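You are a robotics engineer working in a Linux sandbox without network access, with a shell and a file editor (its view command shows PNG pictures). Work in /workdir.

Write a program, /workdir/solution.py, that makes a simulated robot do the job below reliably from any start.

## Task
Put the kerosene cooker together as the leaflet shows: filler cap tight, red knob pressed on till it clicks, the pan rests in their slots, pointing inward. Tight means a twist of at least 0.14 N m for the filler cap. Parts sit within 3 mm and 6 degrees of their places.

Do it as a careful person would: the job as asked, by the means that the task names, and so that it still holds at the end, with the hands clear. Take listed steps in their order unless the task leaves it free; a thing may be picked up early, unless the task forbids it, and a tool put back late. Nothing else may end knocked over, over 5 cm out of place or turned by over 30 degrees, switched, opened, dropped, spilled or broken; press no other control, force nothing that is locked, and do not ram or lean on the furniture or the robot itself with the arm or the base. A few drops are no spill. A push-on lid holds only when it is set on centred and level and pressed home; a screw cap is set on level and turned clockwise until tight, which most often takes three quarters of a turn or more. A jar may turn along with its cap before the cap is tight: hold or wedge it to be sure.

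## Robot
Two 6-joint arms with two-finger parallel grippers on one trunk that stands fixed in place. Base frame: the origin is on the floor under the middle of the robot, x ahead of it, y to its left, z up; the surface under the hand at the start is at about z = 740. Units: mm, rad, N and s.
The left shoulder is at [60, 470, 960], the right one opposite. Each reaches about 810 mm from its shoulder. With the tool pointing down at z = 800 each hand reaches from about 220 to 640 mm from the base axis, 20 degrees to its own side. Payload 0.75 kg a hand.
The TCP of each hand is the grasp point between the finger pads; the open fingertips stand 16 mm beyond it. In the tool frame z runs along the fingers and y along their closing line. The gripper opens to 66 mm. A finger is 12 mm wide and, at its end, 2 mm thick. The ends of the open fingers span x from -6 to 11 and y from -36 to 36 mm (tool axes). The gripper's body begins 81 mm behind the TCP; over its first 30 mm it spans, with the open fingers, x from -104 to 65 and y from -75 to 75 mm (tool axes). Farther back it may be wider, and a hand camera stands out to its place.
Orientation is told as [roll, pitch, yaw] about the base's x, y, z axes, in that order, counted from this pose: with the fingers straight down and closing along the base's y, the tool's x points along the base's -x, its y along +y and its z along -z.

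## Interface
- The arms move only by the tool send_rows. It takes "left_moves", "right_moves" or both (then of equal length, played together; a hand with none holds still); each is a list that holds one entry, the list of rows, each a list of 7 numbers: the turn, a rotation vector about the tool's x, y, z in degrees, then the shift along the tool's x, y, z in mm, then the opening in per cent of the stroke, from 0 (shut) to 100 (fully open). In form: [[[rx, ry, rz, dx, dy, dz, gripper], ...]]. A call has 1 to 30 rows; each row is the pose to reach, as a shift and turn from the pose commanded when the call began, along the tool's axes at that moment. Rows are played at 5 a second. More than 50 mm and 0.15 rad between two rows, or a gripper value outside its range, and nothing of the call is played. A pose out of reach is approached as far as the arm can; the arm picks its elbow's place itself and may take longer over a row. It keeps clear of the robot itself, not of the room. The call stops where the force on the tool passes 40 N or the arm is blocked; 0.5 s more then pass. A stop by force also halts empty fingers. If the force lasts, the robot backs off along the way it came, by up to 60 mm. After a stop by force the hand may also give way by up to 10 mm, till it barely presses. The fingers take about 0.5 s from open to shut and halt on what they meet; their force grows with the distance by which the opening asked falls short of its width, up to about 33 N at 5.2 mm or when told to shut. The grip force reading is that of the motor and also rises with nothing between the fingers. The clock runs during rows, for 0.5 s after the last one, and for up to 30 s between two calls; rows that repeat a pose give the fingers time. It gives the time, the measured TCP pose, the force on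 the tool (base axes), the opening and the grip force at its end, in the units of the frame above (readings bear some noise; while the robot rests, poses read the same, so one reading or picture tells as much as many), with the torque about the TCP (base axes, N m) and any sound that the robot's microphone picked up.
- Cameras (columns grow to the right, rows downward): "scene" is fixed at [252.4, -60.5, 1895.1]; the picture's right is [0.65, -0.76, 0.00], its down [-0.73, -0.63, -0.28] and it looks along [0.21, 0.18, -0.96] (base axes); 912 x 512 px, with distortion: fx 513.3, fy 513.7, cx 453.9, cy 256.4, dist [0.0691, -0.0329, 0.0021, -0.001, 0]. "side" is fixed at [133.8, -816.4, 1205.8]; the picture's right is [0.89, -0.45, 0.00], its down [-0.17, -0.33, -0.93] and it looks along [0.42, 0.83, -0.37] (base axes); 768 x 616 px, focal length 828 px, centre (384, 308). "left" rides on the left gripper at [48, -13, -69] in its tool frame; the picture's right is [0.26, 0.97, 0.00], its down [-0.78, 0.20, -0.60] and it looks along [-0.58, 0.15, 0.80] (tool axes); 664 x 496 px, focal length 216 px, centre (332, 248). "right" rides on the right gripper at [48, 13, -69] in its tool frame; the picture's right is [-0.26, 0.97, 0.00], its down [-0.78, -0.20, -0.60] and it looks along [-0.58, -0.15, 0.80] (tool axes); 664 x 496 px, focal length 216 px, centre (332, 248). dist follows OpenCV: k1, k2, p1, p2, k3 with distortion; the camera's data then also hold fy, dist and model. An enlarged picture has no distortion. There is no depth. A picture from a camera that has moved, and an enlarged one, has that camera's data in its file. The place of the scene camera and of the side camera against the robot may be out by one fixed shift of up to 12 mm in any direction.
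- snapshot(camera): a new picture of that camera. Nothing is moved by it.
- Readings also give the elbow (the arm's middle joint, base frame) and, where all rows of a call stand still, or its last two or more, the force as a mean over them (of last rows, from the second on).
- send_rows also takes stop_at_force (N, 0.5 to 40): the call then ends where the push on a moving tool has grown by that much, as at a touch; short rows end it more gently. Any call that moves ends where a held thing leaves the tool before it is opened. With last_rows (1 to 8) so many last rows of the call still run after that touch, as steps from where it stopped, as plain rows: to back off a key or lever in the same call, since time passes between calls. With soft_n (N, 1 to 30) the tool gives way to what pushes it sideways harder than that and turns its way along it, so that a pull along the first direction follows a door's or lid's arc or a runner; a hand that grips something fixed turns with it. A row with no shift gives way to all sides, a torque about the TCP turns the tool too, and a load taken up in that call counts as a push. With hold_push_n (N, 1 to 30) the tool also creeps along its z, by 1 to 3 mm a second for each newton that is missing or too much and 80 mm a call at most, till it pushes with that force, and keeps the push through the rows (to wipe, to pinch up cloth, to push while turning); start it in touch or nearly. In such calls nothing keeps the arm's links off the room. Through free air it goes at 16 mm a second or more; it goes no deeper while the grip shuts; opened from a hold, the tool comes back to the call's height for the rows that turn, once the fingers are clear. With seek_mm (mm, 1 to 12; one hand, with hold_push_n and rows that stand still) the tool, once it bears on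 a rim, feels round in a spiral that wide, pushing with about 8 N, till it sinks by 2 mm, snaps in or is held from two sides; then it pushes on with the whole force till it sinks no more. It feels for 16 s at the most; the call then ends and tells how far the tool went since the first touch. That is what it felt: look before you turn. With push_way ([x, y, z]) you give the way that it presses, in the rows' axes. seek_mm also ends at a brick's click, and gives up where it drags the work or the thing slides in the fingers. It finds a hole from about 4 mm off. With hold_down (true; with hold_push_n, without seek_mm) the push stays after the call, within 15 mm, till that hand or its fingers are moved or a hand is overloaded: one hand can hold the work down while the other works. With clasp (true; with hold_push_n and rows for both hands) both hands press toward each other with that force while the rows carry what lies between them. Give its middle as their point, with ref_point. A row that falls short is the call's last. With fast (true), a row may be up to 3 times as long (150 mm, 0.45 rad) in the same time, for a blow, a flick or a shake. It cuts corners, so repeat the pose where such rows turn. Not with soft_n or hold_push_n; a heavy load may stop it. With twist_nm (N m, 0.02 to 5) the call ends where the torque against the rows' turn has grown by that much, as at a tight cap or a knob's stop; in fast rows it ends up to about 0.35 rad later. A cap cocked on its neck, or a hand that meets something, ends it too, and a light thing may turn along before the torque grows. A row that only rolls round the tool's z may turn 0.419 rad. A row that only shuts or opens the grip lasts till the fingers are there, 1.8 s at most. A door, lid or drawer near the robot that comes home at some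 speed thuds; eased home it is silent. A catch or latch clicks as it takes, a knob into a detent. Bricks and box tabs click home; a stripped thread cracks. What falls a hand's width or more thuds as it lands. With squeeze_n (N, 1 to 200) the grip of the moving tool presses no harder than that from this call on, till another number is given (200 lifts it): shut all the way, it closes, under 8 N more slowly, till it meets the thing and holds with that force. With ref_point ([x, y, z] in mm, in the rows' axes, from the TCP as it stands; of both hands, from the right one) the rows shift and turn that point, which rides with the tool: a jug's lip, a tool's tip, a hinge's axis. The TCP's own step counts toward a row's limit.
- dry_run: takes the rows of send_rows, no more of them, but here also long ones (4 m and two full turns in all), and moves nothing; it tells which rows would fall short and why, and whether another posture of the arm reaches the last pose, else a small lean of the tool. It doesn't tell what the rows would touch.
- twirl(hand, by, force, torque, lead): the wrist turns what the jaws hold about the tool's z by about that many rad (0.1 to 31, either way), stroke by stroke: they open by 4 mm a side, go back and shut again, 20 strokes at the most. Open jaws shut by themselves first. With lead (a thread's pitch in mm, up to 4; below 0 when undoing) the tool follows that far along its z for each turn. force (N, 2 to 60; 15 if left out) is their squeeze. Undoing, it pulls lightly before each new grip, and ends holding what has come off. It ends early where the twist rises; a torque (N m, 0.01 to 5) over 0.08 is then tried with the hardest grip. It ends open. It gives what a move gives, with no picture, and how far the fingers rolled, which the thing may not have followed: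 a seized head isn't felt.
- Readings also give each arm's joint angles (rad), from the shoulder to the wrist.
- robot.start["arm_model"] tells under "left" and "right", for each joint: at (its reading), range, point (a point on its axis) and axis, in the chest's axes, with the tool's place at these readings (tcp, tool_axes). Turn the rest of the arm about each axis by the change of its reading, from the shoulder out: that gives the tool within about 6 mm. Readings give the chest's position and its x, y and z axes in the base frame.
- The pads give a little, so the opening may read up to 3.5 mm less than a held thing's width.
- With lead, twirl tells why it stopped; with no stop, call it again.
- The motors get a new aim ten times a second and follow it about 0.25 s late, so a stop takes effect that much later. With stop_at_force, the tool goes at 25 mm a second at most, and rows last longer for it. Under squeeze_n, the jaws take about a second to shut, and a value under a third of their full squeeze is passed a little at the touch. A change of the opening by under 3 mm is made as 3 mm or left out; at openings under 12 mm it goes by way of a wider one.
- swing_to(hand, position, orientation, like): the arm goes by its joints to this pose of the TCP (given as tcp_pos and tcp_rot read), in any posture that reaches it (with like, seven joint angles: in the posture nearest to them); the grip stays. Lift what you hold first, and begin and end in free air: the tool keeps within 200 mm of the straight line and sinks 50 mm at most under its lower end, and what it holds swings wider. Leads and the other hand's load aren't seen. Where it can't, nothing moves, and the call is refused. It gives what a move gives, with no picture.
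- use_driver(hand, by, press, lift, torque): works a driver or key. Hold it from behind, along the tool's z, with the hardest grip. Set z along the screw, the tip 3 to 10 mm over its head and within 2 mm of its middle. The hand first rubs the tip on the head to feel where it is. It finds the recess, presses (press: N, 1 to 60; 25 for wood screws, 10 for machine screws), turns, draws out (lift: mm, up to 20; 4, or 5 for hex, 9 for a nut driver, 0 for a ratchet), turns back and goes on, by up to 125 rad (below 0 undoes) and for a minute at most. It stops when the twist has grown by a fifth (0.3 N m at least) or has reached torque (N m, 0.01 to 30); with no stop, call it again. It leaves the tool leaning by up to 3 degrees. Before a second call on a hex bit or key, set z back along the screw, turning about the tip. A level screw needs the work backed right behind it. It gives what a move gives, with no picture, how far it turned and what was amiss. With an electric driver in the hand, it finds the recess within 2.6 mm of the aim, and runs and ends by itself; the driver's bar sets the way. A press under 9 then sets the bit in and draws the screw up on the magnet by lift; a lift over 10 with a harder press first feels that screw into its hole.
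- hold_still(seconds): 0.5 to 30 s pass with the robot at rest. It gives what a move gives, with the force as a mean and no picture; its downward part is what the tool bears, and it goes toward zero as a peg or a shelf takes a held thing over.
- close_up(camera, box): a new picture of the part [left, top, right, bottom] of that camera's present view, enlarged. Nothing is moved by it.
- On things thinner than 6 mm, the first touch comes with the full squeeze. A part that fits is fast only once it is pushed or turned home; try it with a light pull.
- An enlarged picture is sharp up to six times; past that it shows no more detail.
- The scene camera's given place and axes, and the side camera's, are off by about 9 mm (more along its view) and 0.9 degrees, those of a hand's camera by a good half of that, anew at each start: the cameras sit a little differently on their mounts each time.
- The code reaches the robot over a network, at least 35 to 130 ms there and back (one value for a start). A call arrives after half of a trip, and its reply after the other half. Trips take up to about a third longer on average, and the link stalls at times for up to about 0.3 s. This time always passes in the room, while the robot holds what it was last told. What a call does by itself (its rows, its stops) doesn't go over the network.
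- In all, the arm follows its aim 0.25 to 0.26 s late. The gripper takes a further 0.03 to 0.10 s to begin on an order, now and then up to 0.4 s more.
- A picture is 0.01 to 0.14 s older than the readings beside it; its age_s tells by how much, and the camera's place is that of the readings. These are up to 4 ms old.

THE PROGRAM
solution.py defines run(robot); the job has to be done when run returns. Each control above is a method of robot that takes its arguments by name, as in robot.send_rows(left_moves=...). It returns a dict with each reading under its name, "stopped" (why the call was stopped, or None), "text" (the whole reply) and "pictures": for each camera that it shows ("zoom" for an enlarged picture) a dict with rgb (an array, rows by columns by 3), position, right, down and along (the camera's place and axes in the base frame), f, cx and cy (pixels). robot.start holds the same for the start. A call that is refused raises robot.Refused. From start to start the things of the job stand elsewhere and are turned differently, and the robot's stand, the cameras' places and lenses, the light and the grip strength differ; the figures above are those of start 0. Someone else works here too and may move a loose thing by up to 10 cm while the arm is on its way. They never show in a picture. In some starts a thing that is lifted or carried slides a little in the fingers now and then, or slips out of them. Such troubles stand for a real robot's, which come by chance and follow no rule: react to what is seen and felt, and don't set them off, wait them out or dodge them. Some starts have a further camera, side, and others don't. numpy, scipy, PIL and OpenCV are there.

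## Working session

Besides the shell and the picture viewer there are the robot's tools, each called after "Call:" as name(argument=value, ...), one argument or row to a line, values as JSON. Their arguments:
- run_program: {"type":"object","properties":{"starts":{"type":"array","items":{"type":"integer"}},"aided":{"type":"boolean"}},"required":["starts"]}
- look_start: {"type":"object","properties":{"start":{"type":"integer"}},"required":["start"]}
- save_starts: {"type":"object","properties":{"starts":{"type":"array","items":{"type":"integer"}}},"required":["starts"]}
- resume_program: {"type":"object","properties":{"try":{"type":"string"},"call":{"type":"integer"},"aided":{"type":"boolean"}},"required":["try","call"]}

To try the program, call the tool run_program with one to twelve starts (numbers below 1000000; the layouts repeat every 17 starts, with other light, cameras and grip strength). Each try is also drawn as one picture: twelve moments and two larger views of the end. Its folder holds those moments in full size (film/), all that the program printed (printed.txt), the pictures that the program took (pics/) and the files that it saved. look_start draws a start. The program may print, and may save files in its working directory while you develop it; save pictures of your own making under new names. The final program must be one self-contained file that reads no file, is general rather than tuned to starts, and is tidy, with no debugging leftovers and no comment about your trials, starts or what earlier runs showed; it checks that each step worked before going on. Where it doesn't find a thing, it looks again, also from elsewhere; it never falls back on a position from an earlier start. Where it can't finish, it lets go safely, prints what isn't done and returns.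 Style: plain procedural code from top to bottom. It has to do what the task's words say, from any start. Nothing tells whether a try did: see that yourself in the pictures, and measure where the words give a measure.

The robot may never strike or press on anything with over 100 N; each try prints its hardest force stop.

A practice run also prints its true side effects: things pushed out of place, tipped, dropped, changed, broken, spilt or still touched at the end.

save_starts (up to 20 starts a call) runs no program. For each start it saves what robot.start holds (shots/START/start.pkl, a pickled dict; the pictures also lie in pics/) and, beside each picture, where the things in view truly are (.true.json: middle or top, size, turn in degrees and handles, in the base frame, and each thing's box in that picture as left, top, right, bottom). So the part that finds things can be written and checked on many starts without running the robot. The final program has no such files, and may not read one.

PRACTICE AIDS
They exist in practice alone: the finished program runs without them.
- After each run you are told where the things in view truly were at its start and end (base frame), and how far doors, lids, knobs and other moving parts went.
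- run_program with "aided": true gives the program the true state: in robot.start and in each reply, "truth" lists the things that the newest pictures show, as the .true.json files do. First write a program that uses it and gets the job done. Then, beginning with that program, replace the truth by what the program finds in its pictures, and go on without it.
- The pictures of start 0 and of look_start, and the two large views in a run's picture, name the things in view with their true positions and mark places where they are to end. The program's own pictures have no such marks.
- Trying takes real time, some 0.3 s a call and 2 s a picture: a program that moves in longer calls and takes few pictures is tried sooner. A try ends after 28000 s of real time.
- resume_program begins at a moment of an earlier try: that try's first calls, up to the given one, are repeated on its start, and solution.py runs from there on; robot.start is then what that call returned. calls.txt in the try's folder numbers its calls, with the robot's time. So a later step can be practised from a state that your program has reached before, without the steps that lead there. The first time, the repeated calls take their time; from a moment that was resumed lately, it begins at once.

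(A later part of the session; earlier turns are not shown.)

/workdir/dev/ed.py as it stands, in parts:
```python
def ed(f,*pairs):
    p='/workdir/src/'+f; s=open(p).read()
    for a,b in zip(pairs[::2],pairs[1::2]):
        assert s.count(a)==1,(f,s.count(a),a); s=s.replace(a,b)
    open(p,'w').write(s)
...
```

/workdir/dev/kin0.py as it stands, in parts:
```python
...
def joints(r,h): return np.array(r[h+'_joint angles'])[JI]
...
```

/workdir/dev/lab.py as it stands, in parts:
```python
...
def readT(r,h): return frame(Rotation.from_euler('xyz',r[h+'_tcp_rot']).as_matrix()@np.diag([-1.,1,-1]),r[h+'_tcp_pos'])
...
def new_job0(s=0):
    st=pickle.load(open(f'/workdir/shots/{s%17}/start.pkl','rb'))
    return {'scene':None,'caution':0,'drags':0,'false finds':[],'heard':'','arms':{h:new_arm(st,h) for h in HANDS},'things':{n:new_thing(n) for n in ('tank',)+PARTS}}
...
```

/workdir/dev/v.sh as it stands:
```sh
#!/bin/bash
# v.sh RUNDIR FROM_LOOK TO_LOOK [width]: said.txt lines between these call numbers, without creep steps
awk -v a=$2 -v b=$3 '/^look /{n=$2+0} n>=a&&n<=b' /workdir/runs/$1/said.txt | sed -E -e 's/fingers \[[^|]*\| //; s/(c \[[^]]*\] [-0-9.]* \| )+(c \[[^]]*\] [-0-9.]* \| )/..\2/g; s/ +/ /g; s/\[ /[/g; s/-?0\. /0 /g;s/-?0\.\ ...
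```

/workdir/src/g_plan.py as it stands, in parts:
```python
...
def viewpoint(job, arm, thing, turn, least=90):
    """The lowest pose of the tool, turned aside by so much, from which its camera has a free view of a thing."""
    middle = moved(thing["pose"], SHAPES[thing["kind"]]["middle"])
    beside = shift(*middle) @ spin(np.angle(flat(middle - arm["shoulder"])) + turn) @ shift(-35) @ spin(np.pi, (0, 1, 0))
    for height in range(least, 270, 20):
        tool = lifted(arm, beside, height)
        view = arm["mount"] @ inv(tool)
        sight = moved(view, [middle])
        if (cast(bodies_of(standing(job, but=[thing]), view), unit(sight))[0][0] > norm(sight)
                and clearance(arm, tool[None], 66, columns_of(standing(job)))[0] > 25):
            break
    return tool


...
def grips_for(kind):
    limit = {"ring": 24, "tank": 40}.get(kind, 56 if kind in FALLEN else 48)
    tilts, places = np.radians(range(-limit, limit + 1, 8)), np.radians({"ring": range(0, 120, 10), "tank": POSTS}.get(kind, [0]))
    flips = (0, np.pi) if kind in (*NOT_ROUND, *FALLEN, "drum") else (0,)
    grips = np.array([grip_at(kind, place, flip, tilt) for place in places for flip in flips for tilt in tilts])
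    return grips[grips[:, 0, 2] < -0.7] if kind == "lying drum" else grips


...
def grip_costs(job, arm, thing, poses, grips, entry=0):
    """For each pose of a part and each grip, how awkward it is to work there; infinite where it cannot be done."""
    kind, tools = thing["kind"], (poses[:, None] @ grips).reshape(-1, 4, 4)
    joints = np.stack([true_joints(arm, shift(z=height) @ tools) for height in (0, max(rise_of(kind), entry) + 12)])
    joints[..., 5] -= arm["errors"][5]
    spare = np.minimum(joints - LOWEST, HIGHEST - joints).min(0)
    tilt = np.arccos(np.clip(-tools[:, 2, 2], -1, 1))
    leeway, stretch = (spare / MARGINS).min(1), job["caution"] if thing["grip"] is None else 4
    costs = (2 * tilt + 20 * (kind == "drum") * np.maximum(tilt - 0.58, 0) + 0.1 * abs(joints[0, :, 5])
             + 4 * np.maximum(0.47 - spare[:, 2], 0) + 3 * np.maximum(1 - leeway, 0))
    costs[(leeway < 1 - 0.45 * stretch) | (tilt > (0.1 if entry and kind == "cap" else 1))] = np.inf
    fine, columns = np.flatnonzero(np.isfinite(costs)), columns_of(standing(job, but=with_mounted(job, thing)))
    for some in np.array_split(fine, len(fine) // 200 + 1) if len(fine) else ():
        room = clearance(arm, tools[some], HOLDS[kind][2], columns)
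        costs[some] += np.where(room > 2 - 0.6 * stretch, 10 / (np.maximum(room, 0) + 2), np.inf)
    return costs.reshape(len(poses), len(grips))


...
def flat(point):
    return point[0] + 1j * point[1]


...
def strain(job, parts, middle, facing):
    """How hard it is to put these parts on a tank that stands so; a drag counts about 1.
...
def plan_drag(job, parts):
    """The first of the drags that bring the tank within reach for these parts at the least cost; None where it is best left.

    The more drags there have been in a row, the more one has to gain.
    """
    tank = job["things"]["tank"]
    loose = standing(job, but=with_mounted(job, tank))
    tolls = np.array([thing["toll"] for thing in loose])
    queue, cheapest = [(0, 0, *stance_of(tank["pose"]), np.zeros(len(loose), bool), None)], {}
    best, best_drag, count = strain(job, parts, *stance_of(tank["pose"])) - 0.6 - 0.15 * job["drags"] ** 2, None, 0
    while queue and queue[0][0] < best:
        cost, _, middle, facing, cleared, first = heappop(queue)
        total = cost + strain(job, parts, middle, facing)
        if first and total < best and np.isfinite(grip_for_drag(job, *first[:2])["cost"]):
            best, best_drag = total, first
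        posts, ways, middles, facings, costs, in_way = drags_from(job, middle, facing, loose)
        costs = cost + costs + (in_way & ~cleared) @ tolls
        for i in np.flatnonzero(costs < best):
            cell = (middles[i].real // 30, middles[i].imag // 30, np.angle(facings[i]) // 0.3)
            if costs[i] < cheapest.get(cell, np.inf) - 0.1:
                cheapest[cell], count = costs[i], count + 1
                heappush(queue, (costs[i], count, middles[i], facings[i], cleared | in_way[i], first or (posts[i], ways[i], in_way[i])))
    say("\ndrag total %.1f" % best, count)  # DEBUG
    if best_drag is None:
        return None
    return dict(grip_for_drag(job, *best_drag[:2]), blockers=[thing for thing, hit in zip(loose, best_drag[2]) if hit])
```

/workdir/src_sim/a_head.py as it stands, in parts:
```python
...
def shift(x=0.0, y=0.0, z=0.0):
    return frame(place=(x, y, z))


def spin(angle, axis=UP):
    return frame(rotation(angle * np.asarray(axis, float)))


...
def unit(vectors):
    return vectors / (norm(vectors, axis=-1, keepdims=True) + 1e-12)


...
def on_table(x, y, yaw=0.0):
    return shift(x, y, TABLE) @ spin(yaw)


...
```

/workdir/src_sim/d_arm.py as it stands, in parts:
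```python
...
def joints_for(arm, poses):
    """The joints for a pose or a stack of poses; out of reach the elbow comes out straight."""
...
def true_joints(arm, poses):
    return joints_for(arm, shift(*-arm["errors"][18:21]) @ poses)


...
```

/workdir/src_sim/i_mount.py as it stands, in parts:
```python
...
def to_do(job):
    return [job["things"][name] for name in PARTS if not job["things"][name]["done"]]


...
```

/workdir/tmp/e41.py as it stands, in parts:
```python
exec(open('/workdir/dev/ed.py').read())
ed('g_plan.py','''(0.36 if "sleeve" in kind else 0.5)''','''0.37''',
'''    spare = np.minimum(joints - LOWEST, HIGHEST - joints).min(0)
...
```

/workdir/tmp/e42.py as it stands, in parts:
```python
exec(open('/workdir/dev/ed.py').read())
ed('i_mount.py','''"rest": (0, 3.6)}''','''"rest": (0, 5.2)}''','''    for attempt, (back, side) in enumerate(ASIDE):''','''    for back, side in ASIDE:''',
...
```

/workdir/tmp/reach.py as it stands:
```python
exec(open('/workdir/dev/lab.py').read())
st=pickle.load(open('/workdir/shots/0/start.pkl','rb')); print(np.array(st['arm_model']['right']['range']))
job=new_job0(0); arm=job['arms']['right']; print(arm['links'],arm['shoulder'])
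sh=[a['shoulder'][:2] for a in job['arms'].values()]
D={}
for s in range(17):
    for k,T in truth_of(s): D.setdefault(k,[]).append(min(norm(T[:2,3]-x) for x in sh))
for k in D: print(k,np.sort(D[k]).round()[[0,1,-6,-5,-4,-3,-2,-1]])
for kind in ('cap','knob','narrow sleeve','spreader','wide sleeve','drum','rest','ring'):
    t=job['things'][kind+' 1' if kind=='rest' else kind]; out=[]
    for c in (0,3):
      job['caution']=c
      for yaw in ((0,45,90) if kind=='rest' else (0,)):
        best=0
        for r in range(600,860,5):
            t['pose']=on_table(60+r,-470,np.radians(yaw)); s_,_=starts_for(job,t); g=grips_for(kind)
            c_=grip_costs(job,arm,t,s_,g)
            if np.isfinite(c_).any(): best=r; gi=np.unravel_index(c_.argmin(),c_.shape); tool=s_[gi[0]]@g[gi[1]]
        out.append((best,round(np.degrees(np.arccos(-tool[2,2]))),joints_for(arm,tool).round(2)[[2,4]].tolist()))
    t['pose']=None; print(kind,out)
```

Call:
run_program(
  starts=[171,173,174,179,180,182],
  aided=true,
)

```text
start 171: the program ran to its end; ended at 529 s after 389 calls; force stops 0; side effects: none; picture: runs/050_start171/film.png
truly, at the start (base frame, mm): kerosene cooker tank middle [419.0, -10.0, 829.0], turned 180.0 degrees; narrow flame sleeve middle [428.0, -298.0, 777.0], turned 51.0 degrees; flame spreader middle [534.0, -333.0, 752.0], turned -63.0 degrees; wide flame sleeve middle [645.0, -157.0, 775.0], turned 174.0 degrees; heat drum middle [689.0, -344.0, 780.0], turned 98.0 degrees; cooker top ring middle [537.0, 225.0, 749.0], turned -89.0 degrees; pan rest middle [349.0, 207.0, 757.0], turned -50.0 degrees; pan rest middle [433.0, 407.0, 757.0], turned -140.0 degrees; pan rest middle [399.0, 295.0, 757.0], turned 121.0 degrees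; filler cap middle [489.0, -214.0, 749.0], turned 28.0 degrees; wick lever knob middle [350.0, -221.0, 751.0], turned -79.0 degrees
truly, at the end (base frame, mm): kerosene cooker tank middle [419.0, -10.0, 829.0], turned 180.0 degrees; narrow flame sleeve middle [450.0, -390.0, 777.0], turned 36.0 degrees; flame spreader middle [720.0, -203.0, 752.0], turned 26.0 degrees; wide flame sleeve middle [647.0, -155.0, 775.0], turned 173.0 degrees; heat drum middle [445.0, -537.0, 780.0], turned -63.0 degrees; cooker top ring middle [537.0, 225.0, 749.0], turned -89.0 degrees; pan rest middle [376.0, 186.0, 757.0], turned 149.0 degrees; pan rest middle [456.0, 470.0, 757.0], turned 180.0 degrees; pan rest middle [375.0, 282.0, 757.0], turned 150.0 degrees; filler cap middle [328.0, -145.0, 749.0], turned -136.0 degrees; wick lever knob middle [350.0, -221.0, 751.0], turned -79.0 degrees
rest 1 0 30 ok 63 [401. 197.] [([376.0, 186.0, 757.0], 0), ([433.0, 407.0, 757.0], 0), ([399.0, 295.0, 757.0], 0)]
rest 2 30 30 ok 99 [399. 294.] [([376.0, 186.0, 757.0], 0), ([433.0, 407.0, 757.0], 0), ([375.0, 282.0, 757.0], 0)]
rest 3 42 15 ok 133 [480. 486.] [([376.0, 186.0, 757.0], 0), ([456.0, 470.0, 757.0], 0), ([375.0, 282.0, 757.0], 0)]
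 to 693
far drum ok 172 [ 733. -237.] [([704.0, -252.0, 780.0], 0)]
back drum ok 201 [ 477. -525.] [([445.0, -537.0, 780.0], 0)]
 to 726
far cap ok 247 [ 764. -228.] [([735.0, -241.0, 749.0], 0)]
back cap ok 275 [ 359. -135.] [([328.0, -145.0, 749.0], 0)]
 to 750
far narrow sleeve TROUBLE 278 the narrow sleeve is not where it was
back narrow sleeve ok 326 [ 482. -377.] [([450.0, -390.0, 777.0], 0)]
 to 726
far spreader ok 360 [ 751. -190.] [([720.0, -203.0, 752.0], 0)]
back spreader TROUBLE 380 the right hand meets something on its way down

start 173: the program ran to its end; ended at 652 s after 489 calls; force stops 0; side effects: none; picture: runs/050_start173/film.png
truly, at the start (base frame, mm): kerosene cooker tank middle [485.0, -58.0, 829.0], turned -79.0 degrees; narrow flame sleeve middle [354.0, -252.0, 777.0], turned -172.0 degrees; flame spreader middle [371.0, -374.0, 752.0], turned 170.0 degrees; wide flame sleeve middle [475.0, -436.0, 775.0], turned 162.0 degrees; heat drum middle [495.0, -310.0, 780.0], turned 77.0 degrees; cooker top ring middle [595.0, 270.0, 749.0], turned -91.0 degrees; pan rest middle [298.0, 170.0, 757.0], turned -120.0 degrees; pan rest middle [397.0, 246.0, 757.0], turned -91.0 degrees; pan rest middle [469.0, 213.0, 757.0], turned -91.0 degrees; filler cap middle [666.0, -364.0, 749.0], turned -85.0 degrees; wick lever knob middle [657.0, -172.0, 751.0], turned 86.0 degrees
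truly, at the end (base frame, mm): kerosene cooker tank middle [485.0, -58.0, 829.0], turned -79.0 degrees; narrow flame sleeve middle [307.0, -149.0, 777.0], turned 8.0 degrees; flame spreader middle [387.0, -196.0, 752.0], turned -84.0 degrees; wide flame sleeve middle [475.0, -436.0, 775.0], turned 162.0 degrees; heat drum middle [467.0, -293.0, 780.0], turned 77.0 degrees; cooker top ring middle [595.0, 270.0, 749.0], turned -91.0 degrees; pan rest middle [464.0, 377.0, 757.0], turned 180.0 degrees; pan rest middle [382.0, 185.0, 757.0], turned -29.0 degrees; pan rest middle [463.0, 473.0, 757.0], turned 0.0 degrees; filler cap middle [471.0, -533.0, 749.0], turned 66.0 degrees; wick lever knob middle [657.0, -172.0, 751.0], turned 86.0 degrees
rest 1 0 30 ok 61 [481. 486.] [([298.0, 170.0, 757.0], 0), ([397.0, 246.0, 757.0], 0), ([463.0, 473.0, 757.0], 0)]
rest 2 30 30 ok 100 [481. 389.] [([464.0, 377.0, 757.0], 0), ([397.0, 246.0, 757.0], 0), ([463.0, 473.0, 757.0], 0)]
rest 3 42 15 ok 133 [399. 197.] [([464.0, 377.0, 757.0], 0), ([382.0, 185.0, 757.0], 0), ([463.0, 473.0, 757.0], 0)]
 to 745
far drum TROUBLE 145 the right hand meets something on its way down
back drum ok 192 [ 481. -282.] [([467.0, -293.0, 780.0], 0)]
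 to 734
far cap TROUBLE 214 the right arm stopped: right hand out of reach, approached as far as the arm can
back cap ok 289 [ 482. -523.] [([471.0, -533.0, 749.0], 0)]
 to 750
far narrow sleeve TROUBLE 308 the right arm stopped: right hand out of reach, approached as far as the arm can
back narrow sleeve ok 388 [ 321. -137.] [([307.0, -149.0, 777.0], 0)]
 to 738
far spreader TROUBLE 407 the right arm stopped: right hand out of reach, approached as far as the arm can
back spreader ok 487 [ 400. -187.] [([387.0, -196.0, 752.0], 0)]

start 174: the program ran to its end; ended at 597 s after 408 calls; force stops 0; side effects: none; picture: runs/050_start174/film.png
truly, at the start (base frame, mm): kerosene cooker tank middle [472.0, 67.0, 829.0], turned -90.0 degrees; narrow flame sleeve middle [349.0, -278.0, 777.0], turned -19.0 degrees; flame spreader middle [454.0, -404.0, 752.0], turned 65.0 degrees; wide flame sleeve middle [391.0, -152.0, 775.0], turned 63.0 degrees; heat drum middle [591.0, -249.0, 780.0], turned -157.0 degrees; cooker top ring middle [557.0, 395.0, 749.0], turned 32.0 degrees; pan rest middle [381.0, 247.0, 757.0], turned 56.0 degrees; pan rest middle [301.0, 215.0, 757.0], turned -117.0 degrees; pan rest middle [376.0, 443.0, 757.0], turned 61.0 degrees; filler cap middle [627.0, -384.0, 749.0], turned 103.0 degrees; wick lever knob middle [295.0, -126.0, 751.0], turned 177.0 degrees
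truly, at the end (base frame, mm): kerosene cooker tank middle [472.0, 67.0, 829.0], turned -90.0 degrees; narrow flame sleeve middle [809.0, -385.0, 777.0], turned 175.0 degrees; flame spreader middle [802.0, -462.0, 752.0], turned -9.0 degrees; wide flame sleeve middle [391.0, -152.0, 775.0], turned 63.0 degrees; heat drum middle [660.0, -274.0, 780.0], turned -129.0 degrees; cooker top ring middle [557.0, 395.0, 749.0], turned 32.0 degrees; pan rest middle [414.0, 251.0, 757.0], turned 151.0 degrees; pan rest middle [374.0, 349.0, 757.0], turned 120.0 degrees; pan rest middle [414.0, 493.0, 757.0], turned 180.0 degrees; filler cap middle [504.0, -515.0, 749.0], turned -161.0 degrees; wick lever knob middle [295.0, -126.0, 751.0], turned 177.0 degrees
rest 1 0 30 ok 57 [360. 342.] [([381.0, 247.0, 757.0], 0), ([374.0, 349.0, 757.0], 0), ([376.0, 443.0, 757.0], 0)]
rest 2 30 30 ok 92 [401. 486.] [([381.0, 247.0, 757.0], 0), ([374.0, 349.0, 757.0], 0), ([414.0, 493.0, 757.0], 0)]
rest 3 42 15 ok 126 [399. 245.] [([414.0, 251.0, 757.0], 0), ([374.0, 349.0, 757.0], 0), ([414.0, 493.0, 757.0], 0)]
 to 745
far drum TROUBLE 148 the right hand cannot reach its place
back drum TROUBLE 220 the right arm stopped: stopped in row 1 (right hand): the held thing left the tool; the commanded pose is now the measured one
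 to 734
far cap TROUBLE 250 the right arm stopped: stopped in row 18 (right hand): the held thing left the tool; the commanded pose is now the measured one
back cap ok 302 [ 480. -522.] [([504.0, -515.0, 749.0], 180)]
 to 750
far narrow sleeve ok 341 [ 787. -393.] [([809.0, -385.0, 777.0], 0)]
back narrow sleeve TROUBLE 341 not fetched
 to 738
far spreader ok 396 [ 780. -470.] [([802.0, -462.0, 752.0], 0)]
back spreader TROUBLE 396 not fetched

start 179: the program ran to its end; ended at 530 s after 339 calls; force stops 0; side effects: none; picture: runs/050_start179/film.png
truly, at the start (base frame, mm): kerosene cooker tank middle [498.0, 18.0, 829.0], turned 180.0 degrees; narrow flame sleeve middle [451.0, -384.0, 777.0], turned 65.0 degrees; flame spreader middle [283.0, -325.0, 752.0], turned 25.0 degrees; wide flame sleeve middle [552.0, -369.0, 775.0], turned -12.0 degrees; heat drum middle [441.0, -233.0, 780.0], turned -52.0 degrees; cooker top ring middle [487.0, 333.0, 749.0], turned -120.0 degrees; pan rest middle [281.0, 302.0, 757.0], turned -23.0 degrees; pan rest middle [318.0, -92.0, 757.0], turned -82.0 degrees; pan rest middle [283.0, 183.0, 757.0], turned 155.0 degrees; filler cap middle [341.0, -232.0, 749.0], turned -176.0 degrees; wick lever knob middle [374.0, -365.0, 751.0], turned -138.0 degrees
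truly, at the end (base frame, mm): kerosene cooker tank middle [498.0, 18.0, 829.0], turned 180.0 degrees; narrow flame sleeve middle [755.0, -206.0, 777.0], turned 140.0 degrees; flame spreader middle [788.0, -396.0, 752.0], turned 161.0 degrees; wide flame sleeve middle [552.0, -369.0, 775.0], turned -12.0 degrees; heat drum middle [307.0, -105.0, 780.0], turned -39.0 degrees; cooker top ring middle [487.0, 333.0, 749.0], turned -120.0 degrees; pan rest middle [277.0, 283.0, 757.0], turned -49.0 degrees; pan rest middle [465.0, -536.0, 757.0], turned -180.0 degrees; pan rest middle [389.0, 183.0, 757.0], turned 150.0 degrees; filler cap middle [426.0, -298.0, 749.0], turned -11.0 degrees; wick lever knob middle [374.0, -365.0, 751.0], turned -138.0 degrees
rest 1 0 30 ok 62 [401. 198.] [([281.0, 302.0, 757.0], 0), ([318.0, -92.0, 757.0], 0), ([389.0, 183.0, 757.0], 0)]
rest 2 30 30 TROUBLE 77 the left arm stopped: stopped in row 4 (left hand): the held thing left the tool; the commanded pose is now the measured one
rest 3 42 15 ok 128 [ 481. -522.] [([277.0, 283.0, 757.0], 0), ([465.0, -536.0, 757.0], 0), ([389.0, 183.0, 757.0], 0)]
 to 745
far drum TROUBLE 138 the right hand meets something on its way down
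back drum ok 185 [321. -90.] [([307.0, -105.0, 780.0], 0)]
 to 734
far cap ok 216 [ 803. -457.] [([787.0, -473.0, 749.0], 0)]
back cap ok 243 [ 440. -283.] [([426.0, -298.0, 749.0], 0)]
 to 750
far narrow sleeve ok 285 [ 770. -189.] [([755.0, -206.0, 777.0], 0)]
back narrow sleeve TROUBLE 285 not fetched
 to 738
far spreader ok 328 [ 803. -381.] [([788.0, -396.0, 752.0], 0)]
back spreader TROUBLE 328 not fetched

start 180: the program ran to its end; ended at 559 s after 398 calls; force stops 1, the hardest at 40 N; side effects: none; picture: runs/050_start180/film.png
truly, at the start (base frame, mm): kerosene cooker tank middle [549.0, -51.0, 829.0], turned 6.0 degrees; narrow flame sleeve middle [363.0, -176.0, 777.0], turned -68.0 degrees; flame spreader middle [320.0, -256.0, 752.0], turned 38.0 degrees; wide flame sleeve middle [671.0, -297.0, 775.0], turned 20.0 degrees; heat drum middle [548.0, -284.0, 780.0], turned 59.0 degrees; cooker top ring middle [586.0, 287.0, 749.0], turned -86.0 degrees; pan rest middle [386.0, 299.0, 757.0], turned -55.0 degrees; pan rest middle [306.0, 179.0, 757.0], turned -129.0 degrees; pan rest middle [364.0, 369.0, 757.0], turned 155.0 degrees; filler cap middle [448.0, -298.0, 749.0], turned 8.0 degrees; wick lever knob middle [346.0, -394.0, 751.0], turned 7.0 degrees
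truly, at the end (base frame, mm): kerosene cooker tank middle [549.0, -51.0, 829.0], turned 6.0 degrees; narrow flame sleeve middle [865.0, -362.0, 760.0], turned -71.0 degrees; flame spreader middle [805.0, -538.0, 752.0], turned -156.0 degrees; wide flame sleeve middle [671.0, -297.0, 775.0], turned 20.0 degrees; heat drum middle [505.0, -509.0, 780.0], turned -150.0 degrees; cooker top ring middle [586.0, 287.0, 749.0], turned -86.0 degrees; pan rest middle [296.0, 116.0, 757.0], turned -30.0 degrees; pan rest middle [378.0, 161.0, 757.0], turned -29.0 degrees; pan rest middle [501.0, 495.0, 757.0], turned -180.0 degrees; filler cap middle [816.0, -449.0, 749.0], turned -96.0 degrees; wick lever knob middle [346.0, -394.0, 751.0], turned 7.0 degrees
rest 1 0 30 ok 65 [482. 486.] [([386.0, 299.0, 757.0], 0), ([306.0, 179.0, 757.0], 0), ([501.0, 495.0, 757.0], 0)]
rest 2 30 30 ok 106 [361. 149.] [([386.0, 299.0, 757.0], 0), ([378.0, 161.0, 757.0], 0), ([501.0, 495.0, 757.0], 0)]
rest 3 42 15 ok 142 [278. 103.] [([296.0, 116.0, 757.0], 0), ([378.0, 161.0, 757.0], 0), ([501.0, 495.0, 757.0], 0)]
 to 745
far drum TROUBLE 163 the drum is not seen in the fingers
back drum ok 245 [ 481. -521.] [([505.0, -509.0, 780.0], 0)]
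 to 734
far cap ok 280 [ 786. -472.] [([816.0, -449.0, 749.0], 0)]
back cap TROUBLE 280 not fetched
 to 750
far narrow sleeve TROUBLE 330 the narrow sleeve is not where it was
back narrow sleeve TROUBLE 344 the right arm stopped: stopped in row 29 (right hand): the force on the tool passed its limit at 40 N (the readings are from after the stop); the commanded pose is now the measured one
 to 738
far spreader ok 387 [ 780. -554.] [([805.0, -538.0, 752.0], 0)]
back spreader TROUBLE 387 not fetched

start 182: the program ran to its end; ended at 570 s after 406 calls; force stops 0; side effects: none; picture: runs/050_start182/film.png
truly, at the start (base frame, mm): kerosene cooker tank middle [477.0, 12.0, 829.0], turned -99.0 degrees; narrow flame sleeve middle [386.0, -427.0, 777.0], turned 152.0 degrees; flame spreader middle [333.0, -342.0, 752.0], turned 50.0 degrees; wide flame sleeve middle [392.0, -255.0, 775.0], turned 118.0 degrees; heat drum middle [589.0, -283.0, 780.0], turned -60.0 degrees; cooker top ring middle [584.0, 312.0, 749.0], turned -85.0 degrees; pan rest middle [342.0, 219.0, 757.0], turned 76.0 degrees; pan rest middle [310.0, -11.0, 757.0], turned 105.0 degrees; pan rest middle [406.0, 420.0, 757.0], turned 104.0 degrees; filler cap middle [476.0, -319.0, 749.0], turned 70.0 degrees; wick lever knob middle [651.0, -392.0, 751.0], turned 156.0 degrees
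truly, at the end (base frame, mm): kerosene cooker tank middle [477.0, 12.0, 829.0], turned -99.0 degrees; narrow flame sleeve middle [802.0, -383.0, 777.0], turned -12.0 degrees; flame spreader middle [487.0, -529.0, 752.0], turned -124.0 degrees; wide flame sleeve middle [392.0, -255.0, 775.0], turned 118.0 degrees; heat drum middle [777.0, -278.0, 780.0], turned -2.0 degrees; cooker top ring middle [584.0, 312.0, 749.0], turned -85.0 degrees; pan rest middle [494.0, 476.0, 757.0], turned -1.0 degrees; pan rest middle [310.0, -11.0, 757.0], turned 105.0 degrees; pan rest middle [332.0, 142.0, 757.0], turned 119.0 degrees; filler cap middle [488.0, -387.0, 749.0], turned 80.0 degrees; wick lever knob middle [651.0, -392.0, 751.0], turned 156.0 degrees
rest 1 0 30 TROUBLE 35 there is no way to move the rest 1
rest 2 30 30 ok 75 [478. 488.] [([494.0, 476.0, 757.0], 0), ([310.0, -11.0, 757.0], 0), ([406.0, 420.0, 757.0], 0)]
rest 3 42 15 ok 109 [321. 151.] [([494.0, 476.0, 757.0], 0), ([310.0, -11.0, 757.0], 0), ([332.0, 142.0, 757.0], 0)]
 to 745
far drum ok 163 [ 775. -261.] [([783.0, -279.0, 780.0], 0)]
back drum TROUBLE 182 the right hand meets something on its way down
 to 734
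far cap ok 238 [ 788. -452.] [([793.0, -466.0, 749.0], 0)]
back cap ok 271 [ 482. -378.] [([488.0, -387.0, 749.0], 0)]
 to 750
far narrow sleeve ok 302 [ 801. -374.] [([802.0, -383.0, 777.0], 0)]
back narrow sleeve TROUBLE 302 not fetched
 to 738
far spreader TROUBLE 328 the right hand cannot reach its place
back spreader ok 404 [ 482. -522.] [([487.0, -529.0, 752.0], 0)]
```

```bash
cd /workdir && dev/v.sh 050_start180 296 346 230 | tail -42; python3 - <<'EOF'
exec(open('/workdir/dev/lab.py').read())
for d in ('050_start173','050_start180','050_start174','050_start182'):
    log=pickle.load(open('runs/'+d+'/log.pkl','rb')); arm=new_job0(int(d[-3:]))['arms']['right']; J=[]
    for e in log:
        r=e['reply']
        if 'right_tcp_pos' in r:
            j=joints_for(arm,readT(r,'right')); J.append(j)
            k=[k for k in r if 'out of reach' in k]
            if k or (r.get('stopped') and 'force' in r['stopped']): print(d,e['n'],j,r['right_joint angles'],r['right_tcp_pos'],[r[x] for x in k],r['right_wrist_force'])
    print(np.max(J,0),np.min(J,0))
EOF
```

```text
look 298 | tank 10 0.65 1764 [0 0.1 0.2 -0.2 0 0 ] | narrow sleeve 1 0.74 585 [0 0 0 -0.1 -0.2 1.4] | miss [-1.6 -1.8 -3.5] 0.7 | 
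look 300 | tank 10 0.70 1145 [-0.1 0.1 0 0.7 -0.4 -1.2] | narrow sleeve 1 0.68 664 [-0.1 0 -0.1 0.1 0.3 0.4] | miss [0.5 0.5 -0.8] 0.2 | width 38.5 | 
look 303 | grip 0.77 0.77 [0 -0.3 -0.1 -0.3 -0.1 0.1] | tank 10 0.68 1820 [0 0.1 0 -0.8 0.1 0 ] | 
look 306 | grip 0.80 0.80 [0 0 -0.1 -0.2 0 -0.1] | tank 10 0.81 116 [-0.1 -0.4 -0.4 -2. 4.1 -1.4] | 
look 308 | grip 0.75 0.75 [0 -0.3 -0.1 0 0 -0.1] | tank 10 0.89 62 [0 0 0 0.4 -0.4 -0.6] | miss [-0.2 -2.6 2.4] 0.7 | ..c [-2. -0.9 -9. ] 9.1 | 
look 330 | tank 10 0.68 154 [-0.1 0.1 -0.1 0.1 0.5 0 ] | narrow sleeve 1 0.17 541 [0.7 0.1 0 8.2 3.6 6.2] | narrow sleeve 1 0.18 520 [0.1 0 0 9.1 -3.1 11.4] | narrow sleeve 1 0.32 230 [0.5 0.1 -0.2 8.1 -0.4 7.2] | 
TROUBLE 330 the narrow sleeve is not where it was | 
tank 0.69 | lying narrow sleeve 0.41 [841. -378.] | STOP 344 stopped in row 29 (right hand): the force on the tool passed its limit at 40 N (the readings are from after the stop); the commanded pose is now the measured one | 
TROUBLE 344 the right arm stopped: stopped in row 29 (right hand): the force on the tool passed its limit at 40 N (the readings are from after the stop); the commanded pose is now the measured one | 
tank 0.70 | 
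==== move spreader spreader right [777.3 -554.6] 10.0 lean 0 tilt 48 | 
050_start173 214 [ 0.28 -0.14  0.5  -0.04  0.42 -0.08] [0.278, 1.236, 0.0, 0.693, -0.035, 0.422, -0.089] [759.1, -274.2, 757.3] ['row 1 (row 1: joint 2 at its end (1 is at the shoulder); short by 4.0 mm and 0.017 rad)'] [-14.9, -4.1, 4.7]
050_start173 308 [ 0.41 -0.14  0.34  0.12  0.57  2.83] [0.412, 1.232, 0.0, 0.534, 0.124, 0.567, 2.831] [734.1, -160.6, 808.2] ['row 1 (row 1: joint 2 at its end (1 is at the shoulder); short by 8.0 mm and 0.017 rad)'] [-16.9, -8.3, 3.0]
050_start173 407 [ 0.28 -0.15  0.45 -0.02  0.48 -0.1 ] [0.278, 1.229, 0.0, 0.642, -0.026, 0.482, -0.094] [763.8, -272.6, 775.2] ['row 1 (row 1: joint 2 at its end (1 is at the shoulder); short by 10.0 mm and 0.017 rad)'] [-11.9, -4.3, 3.1]
[ 1.06 -0.14  1.97  1.14  1.77  2.83] [-0.72 -1.7   0.34 -1.13  0.42 -1.94]
050_start180 344 [ 0.16 -0.23  0.18  0.03  1.77  0.84] [0.161, 1.15, 0.0, 0.375, 0.031, 1.768, 0.836] [619.4, -372.9, 844.6] [] [15.4, 2.5, -1.7]
[ 1.12 -0.15  1.81  1.3   1.89  2.95] [-0.68 -1.63  0.18 -1.05  0.32 -2.84]
[ 0.92 -0.14  1.84  1.23  1.89  2.43] [-0.68 -1.54  0.32 -0.95  0.33 -2.86]
[ 1.09 -0.18  1.94  1.02  1.81  2.77] [-0.78 -1.68  0.37 -1.1   0.25 -2.83]
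```

View /workdir/runs/050_start180/film.png

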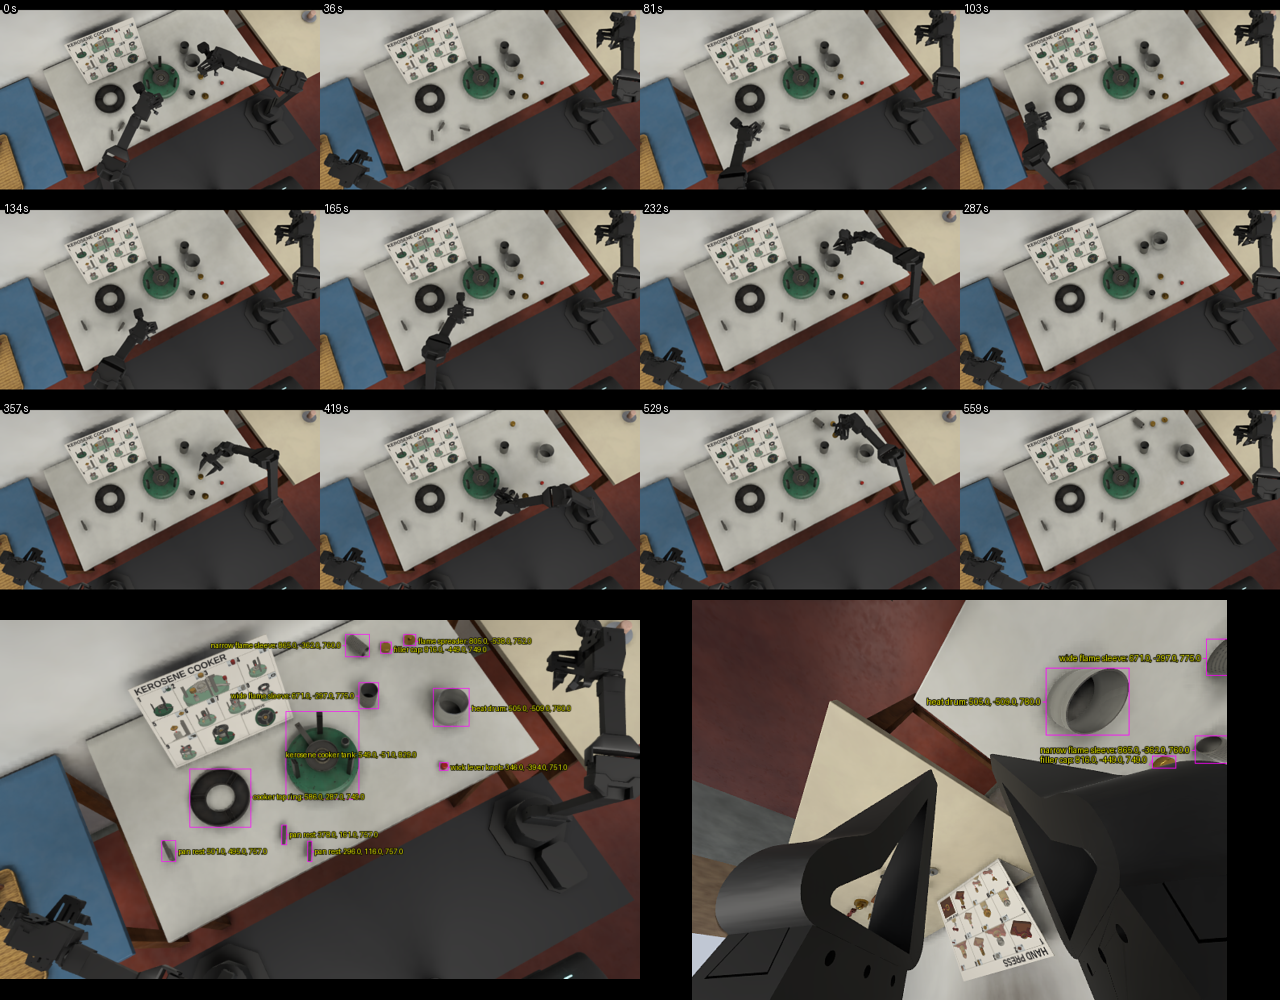

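```bash
cd /workdir && python3 - <<'EOF'
exec(open('/workdir/dev/ed.py').read())
ed('g_plan.py',
'''(leeway < 1 - 0.45 * stretch)''','''(leeway < 1 - stretch / 3)''',
'''limit = {"ring": 24, "tank": 40}''','''limit = {"ring": 24, "drum": 40, "tank": 40}''',
'''    costs = (2 * tilt + 20 * (kind == "drum") * np.maximum(tilt - 0.58, 0) + 0.1 * abs(joints[0, :, 5])
             + 4 * np.maximum(0.47 - spare[:, 2], 0) + 3 * np.maximum(1 - leeway, 0))
''','''    costs = 2 * tilt + 0.1 * abs(joints[0, :, 5]) + 4 * np.maximum(0.47 - spare[:, 2], 0) + 3 * np.maximum(1 - leeway, 0)
    steepest = 0.1 if entry and kind == "cap" else 0.6 if kind == "drum" and stretch < 3 else 1
''',
'''(tilt > (0.1 if entry and kind == "cap" else 1))''','''(tilt > steepest)''',
'''    beside = shift(*middle) @ spin(np.angle(flat(middle - arm["shoulder"])) + turn) @ shift(-35) @ spin(np.pi, (0, 1, 0))
''','''    away = middle - arm["shoulder"]
    place = middle - unit(away * (1, 1, 0)) * max(norm(away[:2]) - 700, 0)
    beside = shift(*place) @ spin(np.angle(flat(away)) + turn) @ shift(-35) @ spin(np.pi, (0, 1, 0))
''')
EOF
cat > tmp/vp.py <<'EOF'
exec(open('/workdir/dev/lab.py').read())
job=new_job0(0); arm=job['arms']['right']; t=job['things']['narrow sleeve']
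for r in (640,680,700,730,800):
    t['pose']=on_table(60+r,-470)
    for turn in (0,.75):
        for least in (90,170): T=viewpoint(job,arm,t,turn,least); print(r,turn,least,T[:3,3].round(),true_joints(arm,T))
EOF
python3 tmp/vp.py; python3 tmp/reach.py | tail -8; wc -l tmp/ps_?.txt;  grep -h -v " ok " tmp/ps_a.txt tmp/ps_b.txt | cut -c1-320
```

```text
640 0 90 [ 665. -470.  867.] [-0.   -0.38  0.4   0.    1.44 -0.  ]
640 0 170 [ 665. -470.  947.] [-0.   -0.52  0.42 -0.    1.46  0.  ]
640 0.75 90 [ 674. -494.  867.] [-0.04 -0.41  0.47 -0.    1.34 -0.79]
640 0.75 170 [ 674. -494.  947.] [-0.04 -0.55  0.49 -0.    1.35 -0.79]
680 0 90 [ 705. -470.  867.] [-0.   -0.38  0.44 -0.    1.2   0.  ]
680 0 170 [ 705. -470.  947.] [-0.   -0.53  0.48  0.    1.2  -0.  ]
680 0.75 90 [ 714. -494.  867.] [-0.04 -0.4   0.49 -0.    1.09 -0.79]
680 0.75 170 [ 714. -494.  947.] [-0.04 -0.5   0.44 -0.    1.18 -0.79]
700 0 90 [ 725. -470.  867.] [-0.   -0.37  0.45  0.    1.08  0.  ]
700 0 170 [ 725. -470.  947.] [-0.   -0.52  0.5  -0.    1.07  0.  ]
700 0.75 90 [ 734. -494.  867.] [-0.04 -0.35  0.4  -0.    1.06 -0.79]
700 0.75 170 [ 734. -494.  947.] [-0.04 -0.49  0.46 -0.    1.05 -0.79]
730 0 90 [ 725. -470.  867.] [-0.   -0.37  0.45 -0.    1.08  0.  ]
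730 0 170 [ 725. -470.  947.] [-0.   -0.52  0.5   0.    1.07 -0.  ]
730 0.75 90 [ 734. -494.  867.] [-0.04 -0.35  0.4  -0.    1.06 -0.79]
730 0.75 170 [ 734. -494.  947.] [-0.04 -0.49  0.46 -0.    1.05 -0.79]
800 0 90 [ 725. -470.  867.] [-0.   -0.37  0.45  0.    1.08  0.  ]
800 0 170 [ 725. -470.  947.] [-0.   -0.52  0.5   0.    1.07  0.  ]
800 0.75 90 [ 734. -494.  867.] [-0.04 -0.35  0.4  -0.    1.06 -0.79]
800 0.75 170 [ 734. -494.  947.] [-0.04 -0.49  0.46 -0.    1.05 -0.79]
cap [(715, 48, [0.69, 0.38]), (730, 48, [0.61, 0.31])]
knob [(715, 48, [0.69, 0.39]), (730, 48, [0.6, 0.32])]
narrow sleeve [(735, 48, [0.58, 0.4]), (745, 48, [0.45, 0.47])]
spreader [(720, 48, [0.67, 0.4]), (735, 48, [0.55, 0.35])]
wide sleeve [(735, 48, [0.58, 0.4]), (745, 48, [0.45, 0.46])]
drum [(700, 32, [0.55, 0.79]), (735, 40, [0.45, 0.68])]
rest [(715, 48, [0.66, 0.4]), (715, 48, [0.66, 0.41]), (665, 48, [0.64, 0.9]), (730, 50, [0.59, 0.3]), (735, 50, [0.58, 0.3]), (715, 43, [0.52, 0.61])]
ring [(695, 24, [0.55, 0.96]), (700, 24, [0.48, 0.99])]
  17 tmp/ps_a.txt
  13 tmp/ps_b.txt
  30 total
```

```bash
cd /workdir; cut -c1-200 tmp/ps_a.txt tmp/ps_b.txt; top -b -n1 | head -12
```

```text
3000 ok 17 16s mv-narr drag CAPr KNOBr NARRr SPREr WIDEr DRUMr drag drag mv-rest mv-rest drag RINGl RESTl RESTl RESTl [381.  73.] 132
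3002 ok 13 5s drag CAPr KNOBr NARRr ~spre SPREr WIDEr DRUMr drag RINGl RESTl RESTl RESTl [382.  91.] -96
3004 ok 17 17s mv-rest drag drag drag drag CAPr KNOBr ~narr NARRr SPREr WIDEr DRUMr drag RINGl RESTl RESTl RESTl [432. 110.] -106
3006 ok 14 23s drag drag CAPr KNOBr NARRr SPREr WIDEr DRUMr mv-rest drag RINGl RESTl RESTl RESTl [391.  78.] -132
3008 ok 16 8s mv-rest drag drag CAPr KNOBr NARRr ~spre SPREr WIDEr DRUMr mv-rest drag RINGl RESTl RESTl RESTl [450. 135.] -122
3010 ok 12 11s drag CAPr KNOBr NARRr SPREr WIDEr DRUMr drag RINGl RESTl RESTl RESTl [347.  13.] 124
3012 ok 15 177s mv-cap CAPr KNOBr NARRr SPREr WIDEr DRUMr mv-rest drag drag RINGl RESTr ~rest RESTl RESTl [323.   4.] -91
3014 ok 18 149s ~tank mv-rest drag mv-cap CAPr KNOBr NARRr SPREr WIDEr DRUMr drag mv-rest drag RINGl RESTl RESTr ~rest RESTl [393.  92.] 123
3016 ok 16 57s drag CAPr KNOBr NARRr ~spre SPREr WIDEr DRUMr drag mv-rest drag ~ring RINGl RESTl RESTl RESTl [409.  79.] 4
3018 ok 20 56s mv-cap mv-drum far drag ~tank far mv-rest drag drag CAPr KNOBr NARRr SPREr WIDEr DRUMr drag RINGl RESTl RESTl RESTl [408. 112.] -31
3020 ok 19 118s drag mv-knob mv-drum drag mv-cap CAPr KNOBr NARRr SPREr WIDEr DRUMr drag mv-rest mv-rest drag RINGl RESTl RESTl RESTl [393.  78.] 5
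3022 ok 18 39s far drag mv-cap far mv-rest drag drag CAPl KNOBr NARRr SPREr WIDEr DRUMr drag RINGl RESTl RESTl RESTl [371.  79.] 140
3024 ok 18 98s mv-drum drag drag mv-cap CAPr KNOBr NARRr SPREr WIDEr DRUMr mv-rest drag mv-rest drag RINGl RESTl RESTr RESTl [362.  35.] 12
3026 ok 19 97s drag mv-cap CAPr KNOBr NARRr SPREr WIDEr ~drum DRUMr drag mv-rest drag toll mv-rest drag RINGl RESTl RESTl RESTl [374.  -5.] -88
3028 ok 14 21s mv-cap CAPr KNOBr NARRr SPREr WIDEr DRUMr drag mv-ring drag RINGl RESTl RESTl RESTl [389.  51.] -103
3030 ok 15 17s drag mv-spre drag CAPr mv-knob KNOBl NARRr SPREr WIDEr DRUMr drag RINGl RESTl RESTl RESTl [382.  53.] 29
3032 ok 17 125s CAPr far drag mv-rest mv-wide KNOBr NARRr ~spre SPREr WIDEr DRUMr mv-rest drag RINGl RESTr RESTl RESTl [372.  54.] -119
3001 ok 32 338s drag mv-knob mv-narr mv-wide drag ~cap mv-cap drag mv-rest drag mv-narr drag mv-narr mv-drum drag CAPr KNOBr NARRr SPREr mv-wide WIDEr DRUMr ~ring drag drag drag mv-rest drag RINGl RES
3003 ok 17 126s drag mv-cap mv-drum drag ~cap CAPr KNOBr NARRr SPREr WIDEr DRUMr drag drag RINGl RESTl RESTl RESTl [414.  79.] 109
3005 ok 16 52s mv-rest drag mv-spre drag CAPr KNOBr NARRr ~spre SPREr WIDEr DRUMr drag RINGl RESTl RESTl RESTl [394.  69.] 2
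3007 ok 18 59s mv-rest mv-rest drag drag mv-narr drag CAPr KNOBr NARRr SPREr WIDEr DRUMr drag ~ring RINGl RESTl RESTl RESTl [371.  40.] -61
3009 ok 17 179s mv-wide drag CAPr KNOBr NARRr SPREr WIDEr DRUMr drag drag mv-rest drag RINGl RESTl RESTl mv-rest RESTl [404.  43.] 125
3011 ok 18 17s ~tank drag mv-cap mv-narr drag CAPr KNOBr NARRr SPREr WIDEr DRUMr drag drag drag RINGl RESTl RESTl RESTl [415. 103.] -2
3013 ok 14 12s mv-rest drag mv-cap CAPr KNOBr NARRr SPREr WIDEr DRUMr drag RINGl RESTl RESTr RESTl [348.   5.] 120
3015 ok 15 16s mv-wide drag ~cap CAPr KNOBr NARRr SPREr WIDEr DRUMr mv-rest drag RINGl RESTl RESTl RESTl [366.  54.] -1
3017 ok 19 158s mv-rest drag drag mv-drum drag drag mv-cap CAPr KNOBr NARRr SPREr WIDEr DRUMr drag drag RINGl RESTl RESTl RESTl [389. 101.] 112
3019 ok 15 5s mv-cap drag CAPr KNOBr NARRr SPREr ~wide WIDEr DRUMr mv-rest drag RINGl RESTl RESTl RESTl [399.  85.] -112
3021 ok 16 14s drag drag CAPr KNOBr NARRr SPREr WIDEr DRUMr mv-rest mv-rest drag drag RINGl RESTl RESTr RESTl [344.  19.] 162
3023 ok 15 6s mv-cap CAPr KNOBr NARRr SPREr ~wide WIDEr DRUMr drag RINGl RESTl ~rest RESTl mv-rest RESTl [355.  49.] -79
3025 ok 17 23s mv-spre drag CAPr KNOBr NARRr SPREr WIDEr DRUMr mv-rest drag toll mv-rest drag RINGl RESTl RESTl RESTl [384.  47.] -88
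top - 07:36:46 up 15:18,  0 users,  load average: 2.71, 5.82, 5.67
Tasks: 85 total, 3 running, 82 sleep, 0 d-sleep, 0 stopped, 0 zombie
%Cpu(s):100.0 us,  0.0 sy,  0.0 ni,  0.0 id,  0.0 wa,  0.0 hi,  0.0 si,  0.0 st 
MiB Mem :   3984.7 total,   2973.1 free,    559.1 used,    748.3 buff/cache     
MiB Swap:      0.0 total,      0.0 free,      0.0 used.   3425.6 avail Mem 

  PID USER      PR  NI    VIRT    RES    SHR S  %CPU  %MEM     TIME+ COMMAND
17197 agent     20   0  408380 103668  46820 R  96.5   2.5   5:53.93 python3.13
17198 agent     20   0  404200  99924  46828 R  96.5   2.4   5:57.24 python3.13
17522 agent     20   0    8484   5592   3332 R   4.8   0.1   0:00.01 top
    1 root      10 -10   67688  15272  10132 S   0.0   0.4   7:45.82 process_a+
    2 root      20   0       0      0      0 S   0.0   0.0   0:00.02 kthreadd
```

```bash
cd /workdir && pkill -f plansim; python3 - <<'EOF'
exec(open('/workdir/dev/ed.py').read())
ed('g_plan.py',
'''    while queue and queue[0][0] < best:
''','''    x, y, yaw = np.mgrid[330:590:10, -300:300:10, 0:360:10]
    least = strain(job, parts, x + 1j * y, np.exp(1j * np.radians(yaw))).min()
    while queue and queue[0][0] + least < best:
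''','''np.flatnonzero(costs < best):''','''np.flatnonzero(costs + least < best):''')
EOF
rm -rf src_sim; cp -r src src_sim; export SRC=/workdir/src_sim/
nohup timeout 3400 python3 dev/plansim.py "range(3000,3600,2)" > tmp/ps_a.txt 2>&1 &
nohup timeout 3400 python3 dev/plansim.py "range(3001,3600,2)" > tmp/ps_b.txt 2>&1 &
sleep 560; wc -l tmp/ps_?.txt;  grep -h -v " ok " tmp/ps_a.txt tmp/ps_b.txt | cut -c1-320;  sort -k3,3n tmp/ps_a.txt tmp/ps_b.txt | tail -5 | cut -c1-330
```

```text
   44 tmp/ps_a.txt
   49 tmp/ps_b.txt
   93 total
3082 FAIL cap 16 3s mv-knob mv-narr far drag far drag ! ! ~tank far drag far drag ! ! ! [ 415. -217.] -147
3047 FAIL knob 9 15s CAPr far drag mv-wide far drag ! ! ! [382. -93.] -97
3086 ok 23 16s drag mv-narr drag mv-drum drag mv-cap drag mv-cap mv-knob drag CAPr KNOBr mv-narr NARRr SPREr WIDEr DRUMr drag drag RINGl RESTl RESTl RESTl [432. 111.] 3
3089 ok 23 8s mv-rest mv-rest far mv-spre drag drag drag mv-drum drag mv-cap CAPr ~knob KNOBr NARRr SPREr WIDEr DRUMr drag RINGl ~rest RESTl RESTl RESTl [414. 104.] -102
3034 ok 24 14s mv-knob mv-rest far mv-drum drag drag drag drag mv-narr drag ~cap mv-cap CAPr KNOBr NARRr SPREr WIDEr ~drum DRUMr drag RINGl RESTl RESTl RESTl [403.  98.] -133
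3049 ok 26 19s mv-cap mv-rest far drag mv-cap far drag mv-cap far drag far drag CAPr KNOBr NARRr mv-wide SPREr WIDEr DRUMr drag mv-rest drag RINGl RESTl RESTl RESTl [435. 103.] 2
3001 ok 32 63s drag mv-knob mv-narr mv-wide drag ~cap mv-cap drag mv-rest drag mv-narr drag mv-narr mv-drum drag CAPr KNOBr NARRr SPREr mv-wide WIDEr DRUMr ~ring drag drag drag mv-rest drag RINGl RESTl RESTl RESTl [418.  94.] -118
```

```bash
cd /workdir && export SRC=/workdir/src_sim/; python3 dev/planview.py "[3082,3047]"; python3 - <<'EOF'
exec(open('/workdir/dev/lab.py').read())
for s in (3082,3047):
    job=pickle.load(open('tmp/fail%d.pkl'%s,'rb')); t=to_do(job)[0]; a=job['arms']['right']; print(norm(t['pose'][:2,3]-a['errors'][18:20]-a['shoulder'][:2]))
EOF
```

```text
3082 cap [ 756.68 -260.11] 3 4
   left take [0 0 0 0 0 0 0 0 0 0 0 0 0] put [0 0 0 0 0 0 0 0 0 0 0 0 0]
   right take [0 0 0 0 0 0 0 0 0 0 0 0 0] put [0 0 0 0 0 0 1 0 0 0 0 0 0]
3047 knob [ 740.83 -214.95] 3 2
   left take [0 0 0 0 0 0 0 0 0 0 0 0 0] put [0 0 0 0 0 0 0 0 0 0 0 0 0]
   right take [0 0 0 0 0 0 0 0 0 0 0 0 0] put [ 7  8  9 11 10 10 13 16 13 11 10  9  8]
734.5207993523114
733.1763493500124
```

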